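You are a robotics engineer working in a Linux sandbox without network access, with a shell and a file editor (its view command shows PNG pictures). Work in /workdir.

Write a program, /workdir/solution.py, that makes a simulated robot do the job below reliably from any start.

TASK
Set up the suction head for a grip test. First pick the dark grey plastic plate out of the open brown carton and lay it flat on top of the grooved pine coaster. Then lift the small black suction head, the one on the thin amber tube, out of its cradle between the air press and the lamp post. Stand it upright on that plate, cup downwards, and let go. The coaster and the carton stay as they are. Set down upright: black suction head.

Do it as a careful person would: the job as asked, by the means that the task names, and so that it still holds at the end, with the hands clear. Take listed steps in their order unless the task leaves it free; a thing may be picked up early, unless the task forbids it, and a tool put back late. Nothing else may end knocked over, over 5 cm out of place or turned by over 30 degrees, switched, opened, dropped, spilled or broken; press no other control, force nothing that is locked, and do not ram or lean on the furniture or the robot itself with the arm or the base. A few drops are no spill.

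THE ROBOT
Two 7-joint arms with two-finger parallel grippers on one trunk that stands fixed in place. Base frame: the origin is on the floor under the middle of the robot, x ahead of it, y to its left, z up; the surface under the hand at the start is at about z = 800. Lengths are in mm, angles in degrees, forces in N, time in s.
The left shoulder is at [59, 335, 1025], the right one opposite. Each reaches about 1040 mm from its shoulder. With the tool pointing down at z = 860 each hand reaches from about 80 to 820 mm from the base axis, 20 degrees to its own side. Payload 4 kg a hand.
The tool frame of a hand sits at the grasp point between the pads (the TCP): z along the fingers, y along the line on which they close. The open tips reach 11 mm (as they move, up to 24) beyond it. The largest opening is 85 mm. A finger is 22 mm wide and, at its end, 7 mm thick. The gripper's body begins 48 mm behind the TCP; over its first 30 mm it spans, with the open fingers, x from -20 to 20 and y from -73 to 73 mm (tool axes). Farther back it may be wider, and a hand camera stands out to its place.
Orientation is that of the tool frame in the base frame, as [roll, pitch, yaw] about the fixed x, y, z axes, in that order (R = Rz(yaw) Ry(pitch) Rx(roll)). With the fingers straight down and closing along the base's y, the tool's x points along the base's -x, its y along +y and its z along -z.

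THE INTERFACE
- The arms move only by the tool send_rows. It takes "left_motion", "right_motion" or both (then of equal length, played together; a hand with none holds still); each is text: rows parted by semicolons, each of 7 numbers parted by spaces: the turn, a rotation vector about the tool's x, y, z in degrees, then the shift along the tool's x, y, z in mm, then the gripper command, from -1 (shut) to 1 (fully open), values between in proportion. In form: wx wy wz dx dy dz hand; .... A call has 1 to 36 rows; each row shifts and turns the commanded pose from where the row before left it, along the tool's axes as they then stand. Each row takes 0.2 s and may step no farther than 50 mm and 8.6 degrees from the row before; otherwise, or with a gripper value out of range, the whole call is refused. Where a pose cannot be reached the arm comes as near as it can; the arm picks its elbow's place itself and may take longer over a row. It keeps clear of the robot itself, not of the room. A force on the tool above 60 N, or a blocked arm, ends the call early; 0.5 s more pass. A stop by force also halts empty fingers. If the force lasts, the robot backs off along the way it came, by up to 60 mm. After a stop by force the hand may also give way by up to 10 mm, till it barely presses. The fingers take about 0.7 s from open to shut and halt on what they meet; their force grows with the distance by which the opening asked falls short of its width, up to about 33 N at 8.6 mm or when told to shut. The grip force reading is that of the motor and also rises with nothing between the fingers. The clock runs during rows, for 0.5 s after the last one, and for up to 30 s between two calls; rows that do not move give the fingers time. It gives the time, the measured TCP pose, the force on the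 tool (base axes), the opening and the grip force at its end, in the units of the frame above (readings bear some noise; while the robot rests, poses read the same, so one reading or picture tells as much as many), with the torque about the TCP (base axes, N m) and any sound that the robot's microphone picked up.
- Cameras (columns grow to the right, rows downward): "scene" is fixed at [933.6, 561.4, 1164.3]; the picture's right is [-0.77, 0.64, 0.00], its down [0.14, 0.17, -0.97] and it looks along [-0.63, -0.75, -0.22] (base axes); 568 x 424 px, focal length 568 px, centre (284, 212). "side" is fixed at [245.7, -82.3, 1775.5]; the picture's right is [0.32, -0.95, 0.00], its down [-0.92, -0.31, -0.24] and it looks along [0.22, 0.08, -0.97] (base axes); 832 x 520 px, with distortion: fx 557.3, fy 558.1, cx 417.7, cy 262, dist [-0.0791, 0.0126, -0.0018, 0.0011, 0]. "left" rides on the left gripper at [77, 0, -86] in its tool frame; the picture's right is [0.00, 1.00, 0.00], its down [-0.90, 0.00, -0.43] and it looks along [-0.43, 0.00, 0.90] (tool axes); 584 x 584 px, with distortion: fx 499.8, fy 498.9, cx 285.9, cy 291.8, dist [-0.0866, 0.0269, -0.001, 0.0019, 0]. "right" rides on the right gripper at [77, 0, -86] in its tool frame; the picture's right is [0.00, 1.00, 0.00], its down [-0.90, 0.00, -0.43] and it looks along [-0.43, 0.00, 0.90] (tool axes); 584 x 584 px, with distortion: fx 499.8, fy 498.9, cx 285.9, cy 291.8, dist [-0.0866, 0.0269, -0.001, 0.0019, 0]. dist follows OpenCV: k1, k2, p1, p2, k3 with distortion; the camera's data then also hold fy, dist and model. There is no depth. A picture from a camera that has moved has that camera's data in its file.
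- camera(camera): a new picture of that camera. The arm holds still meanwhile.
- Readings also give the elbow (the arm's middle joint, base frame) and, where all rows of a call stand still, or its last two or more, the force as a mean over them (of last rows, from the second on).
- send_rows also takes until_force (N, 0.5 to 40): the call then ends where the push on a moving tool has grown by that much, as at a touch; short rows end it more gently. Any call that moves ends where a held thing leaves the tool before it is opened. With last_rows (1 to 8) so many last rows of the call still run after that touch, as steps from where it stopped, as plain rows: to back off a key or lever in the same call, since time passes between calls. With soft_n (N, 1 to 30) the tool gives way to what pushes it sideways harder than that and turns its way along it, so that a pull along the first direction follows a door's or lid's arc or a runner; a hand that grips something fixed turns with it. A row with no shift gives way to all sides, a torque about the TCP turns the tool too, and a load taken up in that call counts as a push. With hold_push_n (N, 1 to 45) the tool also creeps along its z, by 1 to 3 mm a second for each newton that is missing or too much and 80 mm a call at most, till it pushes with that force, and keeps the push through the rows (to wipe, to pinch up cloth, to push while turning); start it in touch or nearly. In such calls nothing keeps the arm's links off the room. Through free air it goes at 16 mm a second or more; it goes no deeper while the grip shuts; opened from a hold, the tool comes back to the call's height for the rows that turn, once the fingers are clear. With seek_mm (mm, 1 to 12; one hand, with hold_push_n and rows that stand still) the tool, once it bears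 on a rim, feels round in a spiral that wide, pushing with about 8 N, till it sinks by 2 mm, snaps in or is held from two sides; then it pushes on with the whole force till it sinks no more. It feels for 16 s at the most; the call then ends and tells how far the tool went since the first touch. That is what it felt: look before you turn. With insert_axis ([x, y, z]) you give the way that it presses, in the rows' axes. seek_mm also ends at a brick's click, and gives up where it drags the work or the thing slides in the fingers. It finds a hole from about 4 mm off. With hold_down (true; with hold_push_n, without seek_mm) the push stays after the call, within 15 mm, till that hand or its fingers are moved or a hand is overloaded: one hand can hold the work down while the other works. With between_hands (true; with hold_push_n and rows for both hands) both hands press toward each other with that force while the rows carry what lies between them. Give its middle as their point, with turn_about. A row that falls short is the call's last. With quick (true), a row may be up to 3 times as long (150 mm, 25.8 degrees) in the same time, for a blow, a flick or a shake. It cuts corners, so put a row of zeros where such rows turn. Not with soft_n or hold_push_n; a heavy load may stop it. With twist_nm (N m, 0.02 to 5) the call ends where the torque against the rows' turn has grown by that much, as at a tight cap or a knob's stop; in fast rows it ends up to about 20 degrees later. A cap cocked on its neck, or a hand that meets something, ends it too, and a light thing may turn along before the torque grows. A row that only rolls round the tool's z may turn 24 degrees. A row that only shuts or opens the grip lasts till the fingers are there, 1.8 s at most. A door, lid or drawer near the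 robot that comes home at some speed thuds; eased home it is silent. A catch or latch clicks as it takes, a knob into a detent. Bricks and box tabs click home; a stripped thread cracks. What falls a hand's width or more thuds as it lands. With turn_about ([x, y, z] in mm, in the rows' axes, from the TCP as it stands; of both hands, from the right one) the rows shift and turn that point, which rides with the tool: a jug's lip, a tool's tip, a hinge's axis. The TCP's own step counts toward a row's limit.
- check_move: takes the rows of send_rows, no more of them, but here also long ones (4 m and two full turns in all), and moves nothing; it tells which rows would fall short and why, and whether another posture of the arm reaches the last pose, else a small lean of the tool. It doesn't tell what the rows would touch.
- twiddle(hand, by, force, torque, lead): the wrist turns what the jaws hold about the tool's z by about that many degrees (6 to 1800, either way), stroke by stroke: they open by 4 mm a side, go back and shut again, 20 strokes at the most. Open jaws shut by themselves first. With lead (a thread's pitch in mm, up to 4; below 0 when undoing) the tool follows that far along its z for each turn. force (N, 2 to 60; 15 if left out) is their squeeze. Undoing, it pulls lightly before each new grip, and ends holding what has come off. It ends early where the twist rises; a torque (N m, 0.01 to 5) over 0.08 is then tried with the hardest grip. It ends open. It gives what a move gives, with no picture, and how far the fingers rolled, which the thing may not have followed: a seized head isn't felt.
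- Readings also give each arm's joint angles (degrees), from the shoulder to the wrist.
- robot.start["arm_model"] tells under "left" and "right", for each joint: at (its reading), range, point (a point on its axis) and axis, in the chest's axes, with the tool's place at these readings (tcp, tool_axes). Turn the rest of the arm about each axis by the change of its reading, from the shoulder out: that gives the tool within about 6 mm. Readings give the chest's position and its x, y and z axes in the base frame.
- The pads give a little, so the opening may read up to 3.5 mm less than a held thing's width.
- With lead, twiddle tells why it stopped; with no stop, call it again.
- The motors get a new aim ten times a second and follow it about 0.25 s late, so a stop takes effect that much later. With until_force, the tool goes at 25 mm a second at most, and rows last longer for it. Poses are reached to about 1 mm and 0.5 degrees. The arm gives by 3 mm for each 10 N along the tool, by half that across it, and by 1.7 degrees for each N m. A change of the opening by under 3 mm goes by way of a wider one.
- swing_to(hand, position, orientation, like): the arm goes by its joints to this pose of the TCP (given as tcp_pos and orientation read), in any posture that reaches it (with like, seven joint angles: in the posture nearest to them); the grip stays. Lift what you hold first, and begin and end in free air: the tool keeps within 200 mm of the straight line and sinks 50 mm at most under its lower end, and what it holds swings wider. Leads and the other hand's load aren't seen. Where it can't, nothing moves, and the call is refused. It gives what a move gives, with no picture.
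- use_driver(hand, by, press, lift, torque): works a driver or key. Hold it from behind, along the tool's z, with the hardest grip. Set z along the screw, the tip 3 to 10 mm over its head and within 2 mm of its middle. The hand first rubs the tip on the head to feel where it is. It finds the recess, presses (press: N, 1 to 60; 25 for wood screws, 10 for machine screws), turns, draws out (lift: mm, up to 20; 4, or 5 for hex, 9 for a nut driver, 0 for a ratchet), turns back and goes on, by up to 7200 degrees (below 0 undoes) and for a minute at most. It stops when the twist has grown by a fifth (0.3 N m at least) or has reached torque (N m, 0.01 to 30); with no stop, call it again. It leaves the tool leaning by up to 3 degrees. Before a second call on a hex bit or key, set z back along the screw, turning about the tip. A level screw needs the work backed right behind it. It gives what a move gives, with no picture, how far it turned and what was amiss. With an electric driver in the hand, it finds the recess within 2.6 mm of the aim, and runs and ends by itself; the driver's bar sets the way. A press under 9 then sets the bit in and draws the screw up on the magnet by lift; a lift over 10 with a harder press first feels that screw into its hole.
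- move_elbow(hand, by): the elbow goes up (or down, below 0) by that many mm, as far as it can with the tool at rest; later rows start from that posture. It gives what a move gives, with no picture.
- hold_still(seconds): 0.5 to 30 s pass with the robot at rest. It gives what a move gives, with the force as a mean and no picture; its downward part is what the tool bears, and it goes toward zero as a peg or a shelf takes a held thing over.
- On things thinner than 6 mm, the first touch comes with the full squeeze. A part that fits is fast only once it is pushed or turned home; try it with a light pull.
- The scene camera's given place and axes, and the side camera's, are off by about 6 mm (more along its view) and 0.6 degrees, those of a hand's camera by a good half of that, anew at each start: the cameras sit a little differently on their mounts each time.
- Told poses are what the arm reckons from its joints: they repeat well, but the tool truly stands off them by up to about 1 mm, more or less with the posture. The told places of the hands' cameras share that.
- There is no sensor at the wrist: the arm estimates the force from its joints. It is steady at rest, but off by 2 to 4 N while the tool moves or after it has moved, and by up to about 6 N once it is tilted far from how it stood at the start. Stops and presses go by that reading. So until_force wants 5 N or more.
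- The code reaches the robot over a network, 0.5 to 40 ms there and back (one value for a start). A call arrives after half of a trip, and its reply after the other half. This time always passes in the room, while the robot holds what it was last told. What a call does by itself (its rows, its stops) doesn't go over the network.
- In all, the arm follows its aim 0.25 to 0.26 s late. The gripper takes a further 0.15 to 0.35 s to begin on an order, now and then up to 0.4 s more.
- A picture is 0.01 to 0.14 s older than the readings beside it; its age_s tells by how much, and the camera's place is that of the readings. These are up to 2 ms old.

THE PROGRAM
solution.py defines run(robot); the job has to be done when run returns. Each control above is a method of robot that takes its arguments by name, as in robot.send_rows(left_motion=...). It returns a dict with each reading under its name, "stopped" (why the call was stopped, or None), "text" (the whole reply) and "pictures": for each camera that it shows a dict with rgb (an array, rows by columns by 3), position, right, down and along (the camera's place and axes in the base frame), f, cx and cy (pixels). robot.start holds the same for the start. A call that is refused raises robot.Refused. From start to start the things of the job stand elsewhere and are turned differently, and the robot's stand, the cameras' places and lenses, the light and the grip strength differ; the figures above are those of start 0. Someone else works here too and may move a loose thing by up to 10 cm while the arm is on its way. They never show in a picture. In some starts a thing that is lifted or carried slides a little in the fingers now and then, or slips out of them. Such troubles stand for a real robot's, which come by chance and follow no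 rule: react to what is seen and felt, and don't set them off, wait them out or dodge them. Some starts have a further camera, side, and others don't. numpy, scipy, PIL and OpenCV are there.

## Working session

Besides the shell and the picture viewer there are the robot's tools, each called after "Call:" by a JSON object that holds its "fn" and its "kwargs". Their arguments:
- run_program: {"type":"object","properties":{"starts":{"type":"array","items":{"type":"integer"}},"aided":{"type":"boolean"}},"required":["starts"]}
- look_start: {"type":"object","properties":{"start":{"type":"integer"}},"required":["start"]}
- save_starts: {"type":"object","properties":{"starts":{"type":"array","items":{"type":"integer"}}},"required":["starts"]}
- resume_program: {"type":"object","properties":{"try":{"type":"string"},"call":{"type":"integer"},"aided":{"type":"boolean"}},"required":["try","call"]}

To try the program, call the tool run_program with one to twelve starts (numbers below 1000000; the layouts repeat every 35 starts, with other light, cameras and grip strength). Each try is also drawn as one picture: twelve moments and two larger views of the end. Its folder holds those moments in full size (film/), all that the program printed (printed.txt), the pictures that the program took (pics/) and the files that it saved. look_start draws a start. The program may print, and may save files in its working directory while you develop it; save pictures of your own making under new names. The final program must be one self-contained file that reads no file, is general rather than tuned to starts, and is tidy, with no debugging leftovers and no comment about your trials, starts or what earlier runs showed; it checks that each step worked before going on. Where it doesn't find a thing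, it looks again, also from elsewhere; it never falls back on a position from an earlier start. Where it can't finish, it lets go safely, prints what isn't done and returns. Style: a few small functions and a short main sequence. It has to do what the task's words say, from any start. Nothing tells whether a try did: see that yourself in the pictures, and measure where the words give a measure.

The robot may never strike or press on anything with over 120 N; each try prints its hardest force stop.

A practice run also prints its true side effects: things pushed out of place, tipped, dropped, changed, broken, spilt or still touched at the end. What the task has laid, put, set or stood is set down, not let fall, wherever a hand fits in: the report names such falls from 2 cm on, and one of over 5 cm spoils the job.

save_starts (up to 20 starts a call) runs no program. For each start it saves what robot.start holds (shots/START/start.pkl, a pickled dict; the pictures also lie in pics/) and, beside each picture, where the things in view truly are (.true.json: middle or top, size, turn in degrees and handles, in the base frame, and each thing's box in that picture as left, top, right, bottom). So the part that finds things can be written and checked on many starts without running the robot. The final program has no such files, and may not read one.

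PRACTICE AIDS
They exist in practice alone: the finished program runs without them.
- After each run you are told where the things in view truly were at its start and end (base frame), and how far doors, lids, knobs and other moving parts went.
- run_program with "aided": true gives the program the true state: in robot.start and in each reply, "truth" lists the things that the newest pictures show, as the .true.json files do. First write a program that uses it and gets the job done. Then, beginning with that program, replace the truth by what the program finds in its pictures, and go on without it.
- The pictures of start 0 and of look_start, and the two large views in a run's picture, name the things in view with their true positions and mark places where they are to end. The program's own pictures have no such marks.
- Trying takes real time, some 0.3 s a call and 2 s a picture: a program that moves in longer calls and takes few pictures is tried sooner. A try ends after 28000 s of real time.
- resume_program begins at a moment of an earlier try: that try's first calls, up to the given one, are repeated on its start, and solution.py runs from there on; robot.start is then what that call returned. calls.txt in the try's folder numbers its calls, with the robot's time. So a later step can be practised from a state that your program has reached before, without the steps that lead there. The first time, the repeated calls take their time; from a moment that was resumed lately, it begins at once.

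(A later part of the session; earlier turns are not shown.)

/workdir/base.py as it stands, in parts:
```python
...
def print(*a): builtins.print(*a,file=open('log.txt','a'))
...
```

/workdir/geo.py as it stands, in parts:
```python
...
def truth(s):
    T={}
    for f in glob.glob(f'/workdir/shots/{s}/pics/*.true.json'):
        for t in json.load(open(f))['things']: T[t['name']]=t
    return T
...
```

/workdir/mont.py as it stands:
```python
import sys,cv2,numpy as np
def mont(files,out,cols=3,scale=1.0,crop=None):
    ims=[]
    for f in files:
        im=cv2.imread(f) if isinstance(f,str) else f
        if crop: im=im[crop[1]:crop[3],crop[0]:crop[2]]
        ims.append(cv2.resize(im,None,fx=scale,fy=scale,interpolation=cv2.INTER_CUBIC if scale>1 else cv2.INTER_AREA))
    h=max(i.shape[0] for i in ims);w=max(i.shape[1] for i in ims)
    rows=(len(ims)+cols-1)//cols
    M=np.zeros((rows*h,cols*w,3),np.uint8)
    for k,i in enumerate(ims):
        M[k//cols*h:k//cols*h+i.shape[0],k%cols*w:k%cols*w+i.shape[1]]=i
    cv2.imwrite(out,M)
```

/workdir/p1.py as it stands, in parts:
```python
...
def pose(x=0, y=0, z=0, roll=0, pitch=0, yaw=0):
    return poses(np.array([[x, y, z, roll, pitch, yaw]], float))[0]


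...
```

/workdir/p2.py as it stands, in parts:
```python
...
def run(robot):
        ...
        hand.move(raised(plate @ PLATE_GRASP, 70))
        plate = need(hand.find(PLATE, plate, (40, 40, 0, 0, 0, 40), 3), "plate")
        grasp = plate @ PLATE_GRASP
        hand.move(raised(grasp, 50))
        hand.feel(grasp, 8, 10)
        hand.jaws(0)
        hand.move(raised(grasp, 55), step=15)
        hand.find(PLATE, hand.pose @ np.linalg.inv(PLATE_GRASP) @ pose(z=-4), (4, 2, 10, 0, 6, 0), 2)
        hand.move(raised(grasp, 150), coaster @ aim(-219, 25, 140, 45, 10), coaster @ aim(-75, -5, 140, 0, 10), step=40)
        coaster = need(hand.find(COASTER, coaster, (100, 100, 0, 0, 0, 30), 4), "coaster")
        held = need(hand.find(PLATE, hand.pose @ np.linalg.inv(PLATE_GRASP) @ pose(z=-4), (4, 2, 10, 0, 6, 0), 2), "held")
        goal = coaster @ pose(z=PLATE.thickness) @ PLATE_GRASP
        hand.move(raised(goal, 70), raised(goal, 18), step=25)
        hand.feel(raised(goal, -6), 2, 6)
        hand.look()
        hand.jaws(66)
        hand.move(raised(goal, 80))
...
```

Call:
{"fn": "run_program", "kwargs": {"starts": [100,101], "aided": true}}

```text
start 100: the program ran to its end; ended at 62 s after 43 calls; force stops 0; side effects: none; picture: runs/009_start100/film.png
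truly, at the start (base frame, mm): grey plastic plate middle [408.0, 145.0, 811.0], turned -90.0 degrees; grooved pine coaster middle [719.0, -65.0, 864.0], turned -90.0 degrees; black suction head middle [703.0, -195.0, 885.0], turned -90.0 degrees; coaster carton middle [408.0, 145.0, 822.0], turned -90.0 degrees; clamp pad middle [577.0, -34.0, 830.0], slid to -0.0 (shut 0.0, open 30.0); cork scrap middle [657.0, -288.0, 879.0], turned -90.0 degrees; press platen middle [701.0, 57.0, 946.0], slid to -0.0 (shut 0.0, open 70.0); cork scrap middle [677.0, -289.0, 879.0], turned -90.0 degrees; transfer pusher middle [731.0, -169.0, 873.0], slid to -0.0 (shut 0.0, open 122.0); pine blank middle [622.0, 347.0, 834.0], turned -88.0 degrees; short grey plastic strip middle [588.0, -318.0, 808.0], turned -90.0 degrees; pine blank middle [621.0, 347.0, 822.0], turned -88.0 degrees; clear acrylic offcut middle [494.0, -304.0, 755.0], turned -108.0 degrees; pine blank middle [622.0, 347.0, 810.0], turned -90.0 degrees; long grey plastic bar middle [588.0, -381.0, 809.0], turned -90.0 degrees; blue parts box middle [620.0, 405.0, 822.0], turned -90.0 degrees
truly, at the end (base frame, mm): grey plastic plate middle [712.0, -66.0, 877.0], turned -180.0 degrees; grooved pine coaster middle [719.0, -65.0, 864.0], turned -90.0 degrees; black suction head middle [719.0, -74.0, 908.0], turned -35.0 degrees; press platen middle [701.0, 57.0, 946.0], slid to -0.0 (shut 0.0, open 70.0); transfer pusher middle [731.0, -169.0, 873.0], slid to -0.0 (shut 0.0, open 122.0); clamp pad middle [577.0, -34.0, 830.0], slid to -0.0 (shut 0.0, open 30.0); cork scrap middle [657.0, -288.0, 879.0], turned -90.0 degrees; cork scrap middle [677.0, -289.0, 879.0], turned -90.0 degrees; amber vacuum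 tube middle [888.0, -163.0, 828.0]; short grey plastic strip middle [588.0, -318.0, 808.0], turned -90.0 degrees; clear acrylic offcut middle [494.0, -304.0, 755.0], turned -108.0 degrees; pine blank middle [912.0, -315.0, 855.0], turned -90.0 degrees; coaster carton middle [408.0, 145.0, 822.0], turned -90.0 degrees; thin grey plastic shim middle [948.0, 125.0, 857.0], turned -90.0 degrees; pine blank middle [619.0, 462.0, 834.0], turned -89.0 degrees; pine blank middle [621.0, 464.0, 822.0], turned -91.0 degrees
truly, parts that move: clamp pad slides from 0 (shut) to 30 (open) mm: -0 at the start, -0 to -0 on the way, -0 at the end; press platen slides from 0 (shut) to 70 (open) mm: -0 at the start, -0 to -0 on the way, -0 at the end; transfer pusher slides from 0 (shut) to 122 (open) mm: -0 at the start, -0 to -0 on the way, -0 at the end; fittings drawer slides from 0 (shut) to 340 (open) mm: 0 at the start, 0 to 0 on the way, 0 at the end; packing drawer slides from 0 (shut) to 340 (open) mm: 0 at the start, 0 to 0 on the way, 0 at the end; feeder pusher slides from 0 (shut) to 106 (open) mm: -0 at the start, -0 to -0 on the way, -0 at the end

start 101: the program ran to its end; ended at 62 s after 43 calls; force stops 0; side effects: none; picture: runs/009_start101/film.png
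truly, at the start (base frame, mm): grey plastic plate middle [360.0, 95.0, 811.0], turned -90.0 degrees; grooved pine coaster middle [669.0, -114.0, 864.0], turned -90.0 degrees; black suction head middle [653.0, -245.0, 885.0], turned -90.0 degrees; coaster carton middle [360.0, 95.0, 822.0], turned -90.0 degrees; clamp pad middle [527.0, -84.0, 830.0], slid to -0.0 (shut 0.0, open 30.0); cork scrap middle [607.0, -337.0, 879.0], turned -90.0 degrees; press platen middle [651.0, 7.0, 946.0], slid to -0.0 (shut 0.0, open 70.0); cork scrap middle [627.0, -339.0, 879.0], turned -90.0 degrees; transfer pusher middle [681.0, -219.0, 873.0], slid to -0.0 (shut 0.0, open 122.0); short grey plastic strip middle [540.0, -368.0, 808.0], turned -90.0 degrees; work lamp button middle [454.0, -302.0, 1541.0], slid to -0.0 (shut 0.0, open 4.0); pine blank middle [572.0, 297.0, 834.0], turned -88.0 degrees; clear acrylic offcut middle [444.0, -354.0, 755.0], turned -108.0 degrees; long grey plastic bar middle [540.0, -431.0, 809.0], turned -90.0 degrees; pine blank middle [571.0, 297.0, 822.0], turned -88.0 degrees; pine blank middle [572.0, 297.0, 810.0], turned -90.0 degrees
truly, at the end (base frame, mm): grey plastic plate middle [672.0, -115.0, 877.0], turned -179.0 degrees; grooved pine coaster middle [669.0, -115.0, 864.0], turned -90.0 degrees; black suction head middle [683.0, -123.0, 908.0], turned -35.0 degrees; press platen middle [651.0, 7.0, 946.0], slid to -0.0 (shut 0.0, open 70.0); transfer pusher middle [681.0, -219.0, 873.0], slid to -0.0 (shut 0.0, open 122.0); clamp pad middle [527.0, -84.0, 830.0], slid to -0.0 (shut 0.0, open 30.0); cork scrap middle [607.0, -337.0, 879.0], turned -90.0 degrees; cork scrap middle [627.0, -339.0, 879.0], turned -90.0 degrees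; amber vacuum tube middle [843.0, -215.0, 828.0]; short grey plastic strip middle [540.0, -368.0, 808.0], turned -90.0 degrees; long grey plastic bar middle [540.0, -431.0, 809.0], turned -90.0 degrees; clear acrylic offcut middle [444.0, -354.0, 755.0], turned -108.0 degrees; thin grey plastic shim middle [897.0, 75.0, 857.0], turned -90.0 degrees; coaster carton middle [359.0, 96.0, 822.0], turned -91.0 degrees; pine blank middle [569.0, 412.0, 834.0], turned -89.0 degrees; pine blank middle [570.0, 414.0, 822.0], turned -90.0 degrees
truly, parts that move: clamp pad slides from 0 (shut) to 30 (open) mm: -0 at the start, -0 to -0 on the way, -0 at the end; press platen slides from 0 (shut) to 70 (open) mm: -0 at the start, -0 to -0 on the way, -0 at the end; transfer pusher slides from 0 (shut) to 122 (open) mm: -0 at the start, -0 to -0 on the way, -0 at the end; work lamp button slides from 0 (shut) to 4 (open) mm: -0 at the start, -0 to -0 on the way, -0 at the end
```

```bash
cd /workdir && cat > lg.py <<'E'
import sys,json,glob,numpy as np
from p1 import *
np.set_printoptions(suppress=True,precision=1,linewidth=220)
OFF={'plate':(0,7.5),'coaster':(0,6),'suction head':(-13,23),'carton':(0,22.5)}
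def events(d):
    out=[];call=None;truth={};n=0
    for l in open(d+'/log.txt'):
        k,_,v=l.partition(' ')
        try: v=json.loads(v)
        except: out.append(('TXT',l.strip())); continue
        if k=='CALL': call=v
        if k=='LOOK': truth=v; n+=1; v=dict(truth=v,n=n,call=call)
        if k=='FIT':
            v.update(n=n,call=call); t=truth.get(v['name'].split()[-1]); v['truth']=t; v['err']=None
            if t:
                dx,dz=OFF[v['name']]; G=pose(*t[:3],yaw=t[3])@pose(dx,0,dz); m={'plate':180,'coaster':90,'carton':90}.get(v['name'],360)
                v['err']=np.r_[np.array(v['at'][:3])-G[:3,3],(v['at'][5]-t[3]+m/2)%m-m/2]
        out.append((k,v))
    return out
def show(d,calls=True):
    print('==',d)
    for k,v in events(d):
        if k=='CALL' and (calls or v['stop'] or v['x']): print(' ',v['t'],v['f'][:5],np.array(v['p']),'w',v['w'],'F',np.array(v['F']),v['o'] or '',(v['stop'] or '')[:90],v['x'] or '')
        if k=='FIT': print('    fit',v['n'],v['name'],np.array(v['at']),v['r'],'err',v['err'],'tilt',v['truth'] and v['truth'][4])
        if k=='TXT': print('    ',v)
if __name__=='__main__':
    for d in sys.argv[1:]:
        if d!='-c': show(d,'-c' in sys.argv)
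E
python lg.py -c runs/009_start100; python lg.py runs/009_start101
python -c "
from mont import *
import glob
mont([sorted(glob.glob(f'runs/009_start{s}/pics/*_right.png'))[i] for s in(100,101) for i in (2,3,6,10)],'v/a.png',4,0.7)"
```

```text
== runs/009_start100
  2.4 send_ [ 435.6 -147.7 1117.7  180.     0.  -180. ] w 85.2 F [ 0.2  2.  -0.4]   
  3.7 send_ [ 339.5 -100.  1100.1 -179.9    0.2  180. ] w 85.2 F [0.5 0.2 0.2]   
  8.5 swing [ 380.    60.3 1049.6  179.9  -10.1   90. ] w 85.2 F [ 0.9  0.1 -0.9]   
    fit 1 fingers [ 378.3   65.8 1060.4  179.9  -10.1   90. ] 0.57 err None tilt None
  12.0 send_ [ 500.7 -100.3 1130.6  179.7  -34.9    0.1] w 85.2 F [ 0.  -0.7  0.3]   
    fit 2 coaster [719.2 -66.6 870.    0.    0.   -0.5] 0.55 err [ 0.2 -1.6  0.  -0.5] tilt 0
  15.6 send_ [ 430.8  125.3 1050.3  179.9   -9.9   89.3] w 85.2 F [-0.9 -0.8 -1.5]   
    fit 3 plate [408.9 145.3 818.7   0.    0.   89.6] 0.56 err [ 0.9  0.3  0.2 -0.4] tilt 0
  17.6 send_ [408.1 142.3 896.6 180.  -10.   89.8] w 68.5 F [ 0.   1.3 -0.2]   
    fit 4 plate [408.5 144.  818.7   0.    0.   89.6] 0.65 err [ 0.5 -1.   0.2 -0.4] tilt 0
  18.4 send_ [408.  140.7 877.4 180.  -10.1  89.8] w 68.5 F [-0.5 -0.4 -0.5]   
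  21.0 send_ [408.7 140.6 825.9 180.  -10.   89.3] w 68.5 F [-2.1  0.4  1.3] {'until_force': 10}  
  23.0 send_ [408.8 140.6 826.8 179.9 -10.   89.3] w 51.2 F [-1.  -0.7  0.4]   
  24.3 send_ [408.  140.5 881.2 179.9 -10.   89.4] w 51.2 F [-1.4  0.6 -1.5]   
    fit 5 plate [408.1 145.1 874.1  -0.1   0.4  89.4] 0.61 err [ 0.1  0.1  0.6 -0.6] tilt 0
  28.4 send_ [ 645.9  -70.2 1008.2 -179.8   -9.9   -0.3] w 51.2 F [ 0.  0. -1.]   
    fit 6 coaster [710.5 -65.8 870.    0.    0.   -0.3] 0.4 err [-8.5 -0.8  0.  -0.3] tilt 0
    fit 7 plate [ 648.6  -70.9 1000.9    0.2    0.5   -0.3] 0.69 err [-1.4 -0.9  0.4 -0.3] tilt 0
  30.6 send_ [706.7 -65.7 911.1 179.9  -9.7  -0.3] w 51.2 F [0.8 1.2 0.4]   
  33.9 send_ [707.5 -66.4 892.8 179.8 -10.1  -0.3] w 51.2 F [-0.5  0.1  0.5] {'until_force': 6} stopped in row 13 (right hand): the force on the tool changed by as much as was asked; the 
  35.6 send_ [707.5 -66.4 892.8 179.8 -10.1  -0.3] w 66.5 F [-0.7  0.4 -0.5]   
  36.7 send_ [706.9 -65.6 972.3 179.8 -10.1  -0.3] w 66.5 F [ 2.1  1.2 -1.3]   
    fit 9 plate [709.9 -66.9 884.7   0.    0.    0.1] 0.7 err [-2.1 -0.9  0.2  0.1] tilt 0
  38.0 send_ [ 680.1 -160.   970.1 -179.5  -10.3   -0.3] w 28.5 F [-0.5  1.3 -0.1]   
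    fit 10 suction head [ 701.2 -183.2  908.     0.     0.   -89.6] 0.63 err [-1.8 -1.2  0.   0.4] tilt 0
  42.3 send_ [ 700.9 -178.8  938.8  179.5  -14.1  -89.5] w 28.5 F [0.  1.6 0. ]   
    fit 11 suction head [ 700.4 -181.2  908.     0.     0.   -89.6] 0.52 err [-2.6  0.8  0.   0.4] tilt 0
  43.1 send_ [ 701.  -178.3  936.9 -179.8  -13.8  -89.7] w 28.5 F [-0.7 -0.6 -1. ]   
  45.0 send_ [ 700.8 -178.   914.2 -180.   -14.4  -89.8] w 28.5 F [ 2.2 -2.5  0.9] {'until_force': 8}  
  46.5 send_ [ 701.5 -176.6  914.6 -179.7  -14.5  -89.9] w 16.5 F [ 3.1 -0.9  1.7]   
  48.4 send_ [ 699.8 -177.   964.1  179.6  -13.8  -89.7] w 16.5 F [-0.2  0.  -3.7]   
    fit 13 suction head [ 697.4 -180.   956.8   -0.4    0.2  -89.8] 0.46 err [-2.6  1.  -0.2  0.2] tilt 1
  50.6 send_ [ 706.2  -65.2  963.8 -179.7  -13.9  -34.7] w 16.8 F [-0.2 -0.8 -2.4]   
    fit 14 suction head [707.9 -68.3 957.5   0.3   0.1 -34.6] 0.45 err [-2.5 -0.8  0.5  0.4] tilt 1
  55.5 send_ [705.4 -64.4 937.4 179.9 -14.1 -34.7] w 16.8 F [-0.9  1.1  0.9] {'until_force': 5} stopped in row 22 (right hand): the force on the tool changed by as much as was asked; the 
  56.9 send_ [705.4 -64.4 937.3 179.9 -14.1 -34.7] w 21.5 F [-0.5  1.2 -0.6]   
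  58.6 send_ [705.4 -64.3 937.3 179.9 -14.1 -35.2] w 39.5 F [-0.7  1.6 -0.5]   
  59.9 send_ [704.6 -63.9 972.8 179.9 -14.1 -35.2] w 39.5 F [ 0.   0.7 -1.4]   
  61.6 send_ [ 650.5  -80.7 1009.4  180.   -10.1   -0.1] w 39.5 F [0.4 1.3 0.1]   
    fit 16 suction head [707.6 -67.6 930.7   0.    0.  -34.7] 0.4 err [-0.8 -1.1 -0.3  0.3] tilt 0
== runs/009_start101
    fit 1 fingers [ 377.9   56.7 1045.7 -179.9   -9.8   89.9] 0.68 err None tilt None
    fit 2 coaster [ 672.  -115.4  870.     0.     0.     0. ] 0.52 err [ 3.  -1.4  0.   0. ] tilt 0
    fit 3 plate [360.1  95.8 818.7   0.    0.   90. ] 0.51 err [0.1 0.8 0.2 0. ] tilt 0
    fit 4 plate [360.3  94.3 818.7   0.    0.   90. ] 0.59 err [ 0.3 -0.7  0.2  0. ] tilt 0
    fit 5 plate [360.6  95.6 874.1   0.1   0.6  90.1] 0.52 err [0.6 0.6 0.6 0.1] tilt 0
    fit 6 coaster [ 670.4 -114.7  870.     0.     0.     0. ] 0.67 err [ 1.4 -0.7  0.   0. ] tilt 0
    fit 7 plate [ 600.7 -122.  1002.2   -0.2   -0.    -0.2] 0.69 err [-0.3 -1.  -0.3 -0.2] tilt 0
  34.3 send_ [ 667.1 -115.   892.7 -179.9  -10.     0.3] w 51.1 F [-1.2  0.3 -0.4] {'until_force': 6} stopped in row 12 (right hand): the force on the tool changed by as much as was asked; the 
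    fit 9 plate [ 672.4 -116.3  884.7    0.     0.     0.8] 0.59 err [ 0.4 -1.3  0.2 -0.2] tilt 0
    fit 10 suction head [ 652.9 -234.1  908.     0.     0.   -89.9] 0.59 err [-0.1 -2.1  0.   0.1] tilt 0
    fit 11 suction head [ 652.2 -232.8  908.     0.     0.   -89.9] 0.48 err [-0.8 -0.8  0.   0.1] tilt 0
    fit 13 suction head [ 651.7 -234.8  958.6   -0.1    0.2  -90.1] 0.43 err [-0.3 -0.8  0.6 -0.1] tilt 0
    fit 14 suction head [ 671.6 -116.7  956.3   -0.2   -0.3  -33.8] 0.43 err [-0.6 -1.  -0.7  0.2] tilt 0
  55.6 send_ [ 669.2 -113.3  937.2  180.   -14.   -34.5] w 16.4 F [-0.6  0.4  0.2] {'until_force': 5} stopped in row 22 (right hand): the force on the tool changed by as much as was asked; the 
    fit 16 suction head [ 672.7 -116.1  930.7    0.     0.   -34.5] 0.35 err [ 0.3 -0.6 -0.3  0.5] tilt 0
```

View /workdir/v/a.png

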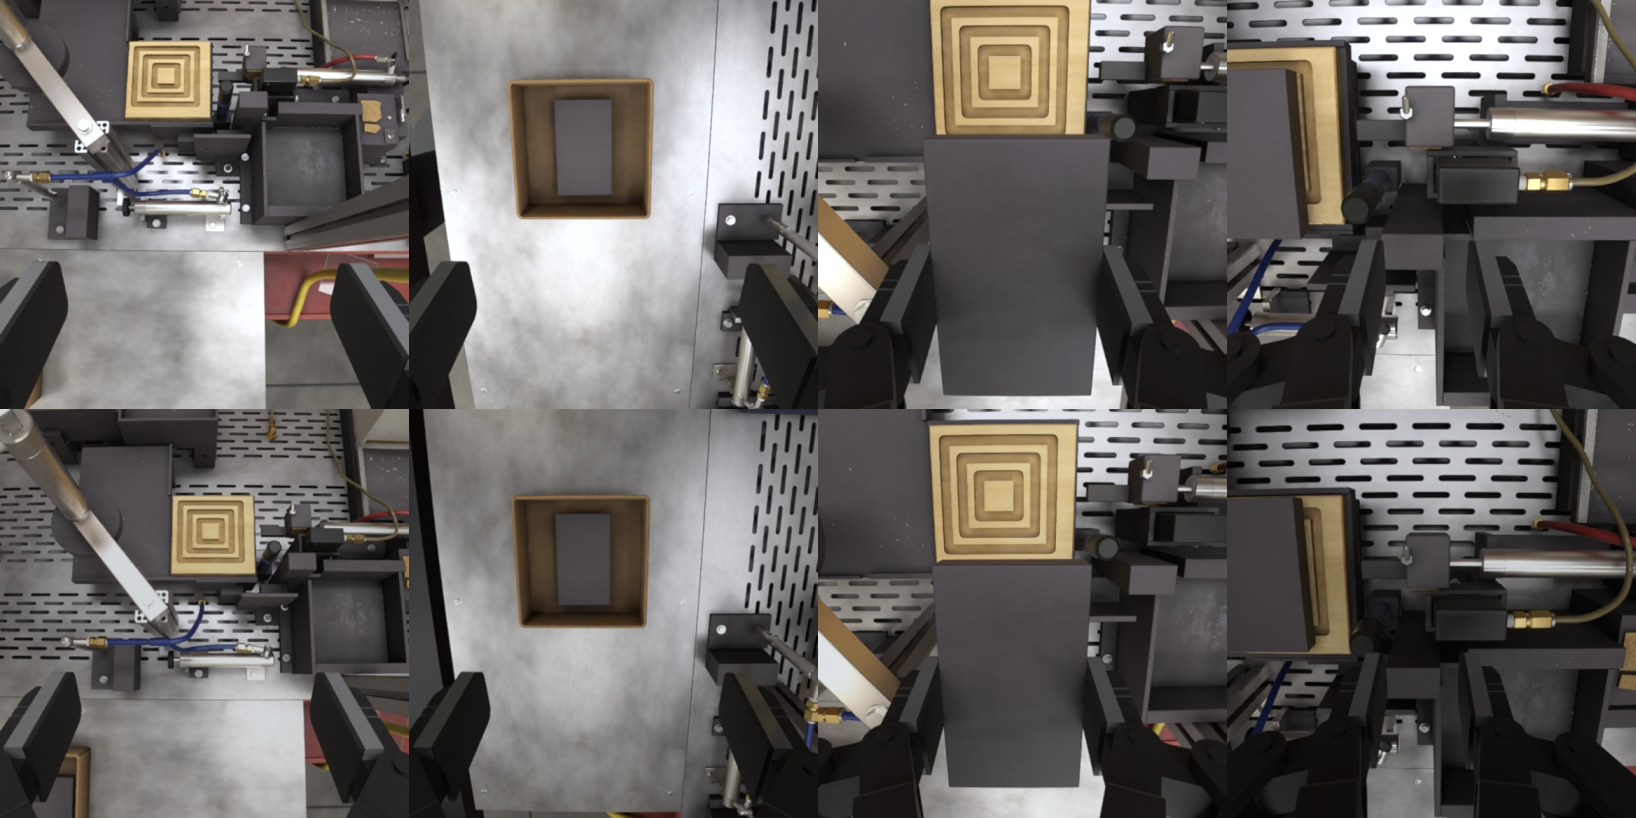

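```bash
cd /workdir && sed -i 's/aim(-75, -5, 140, 0, 10), step=40/aim(-70, -5, 145, 0, 16), step=40/' p2.py && cat p1.py p2.py dev.py > solution.py
```

```text
(no output)
```

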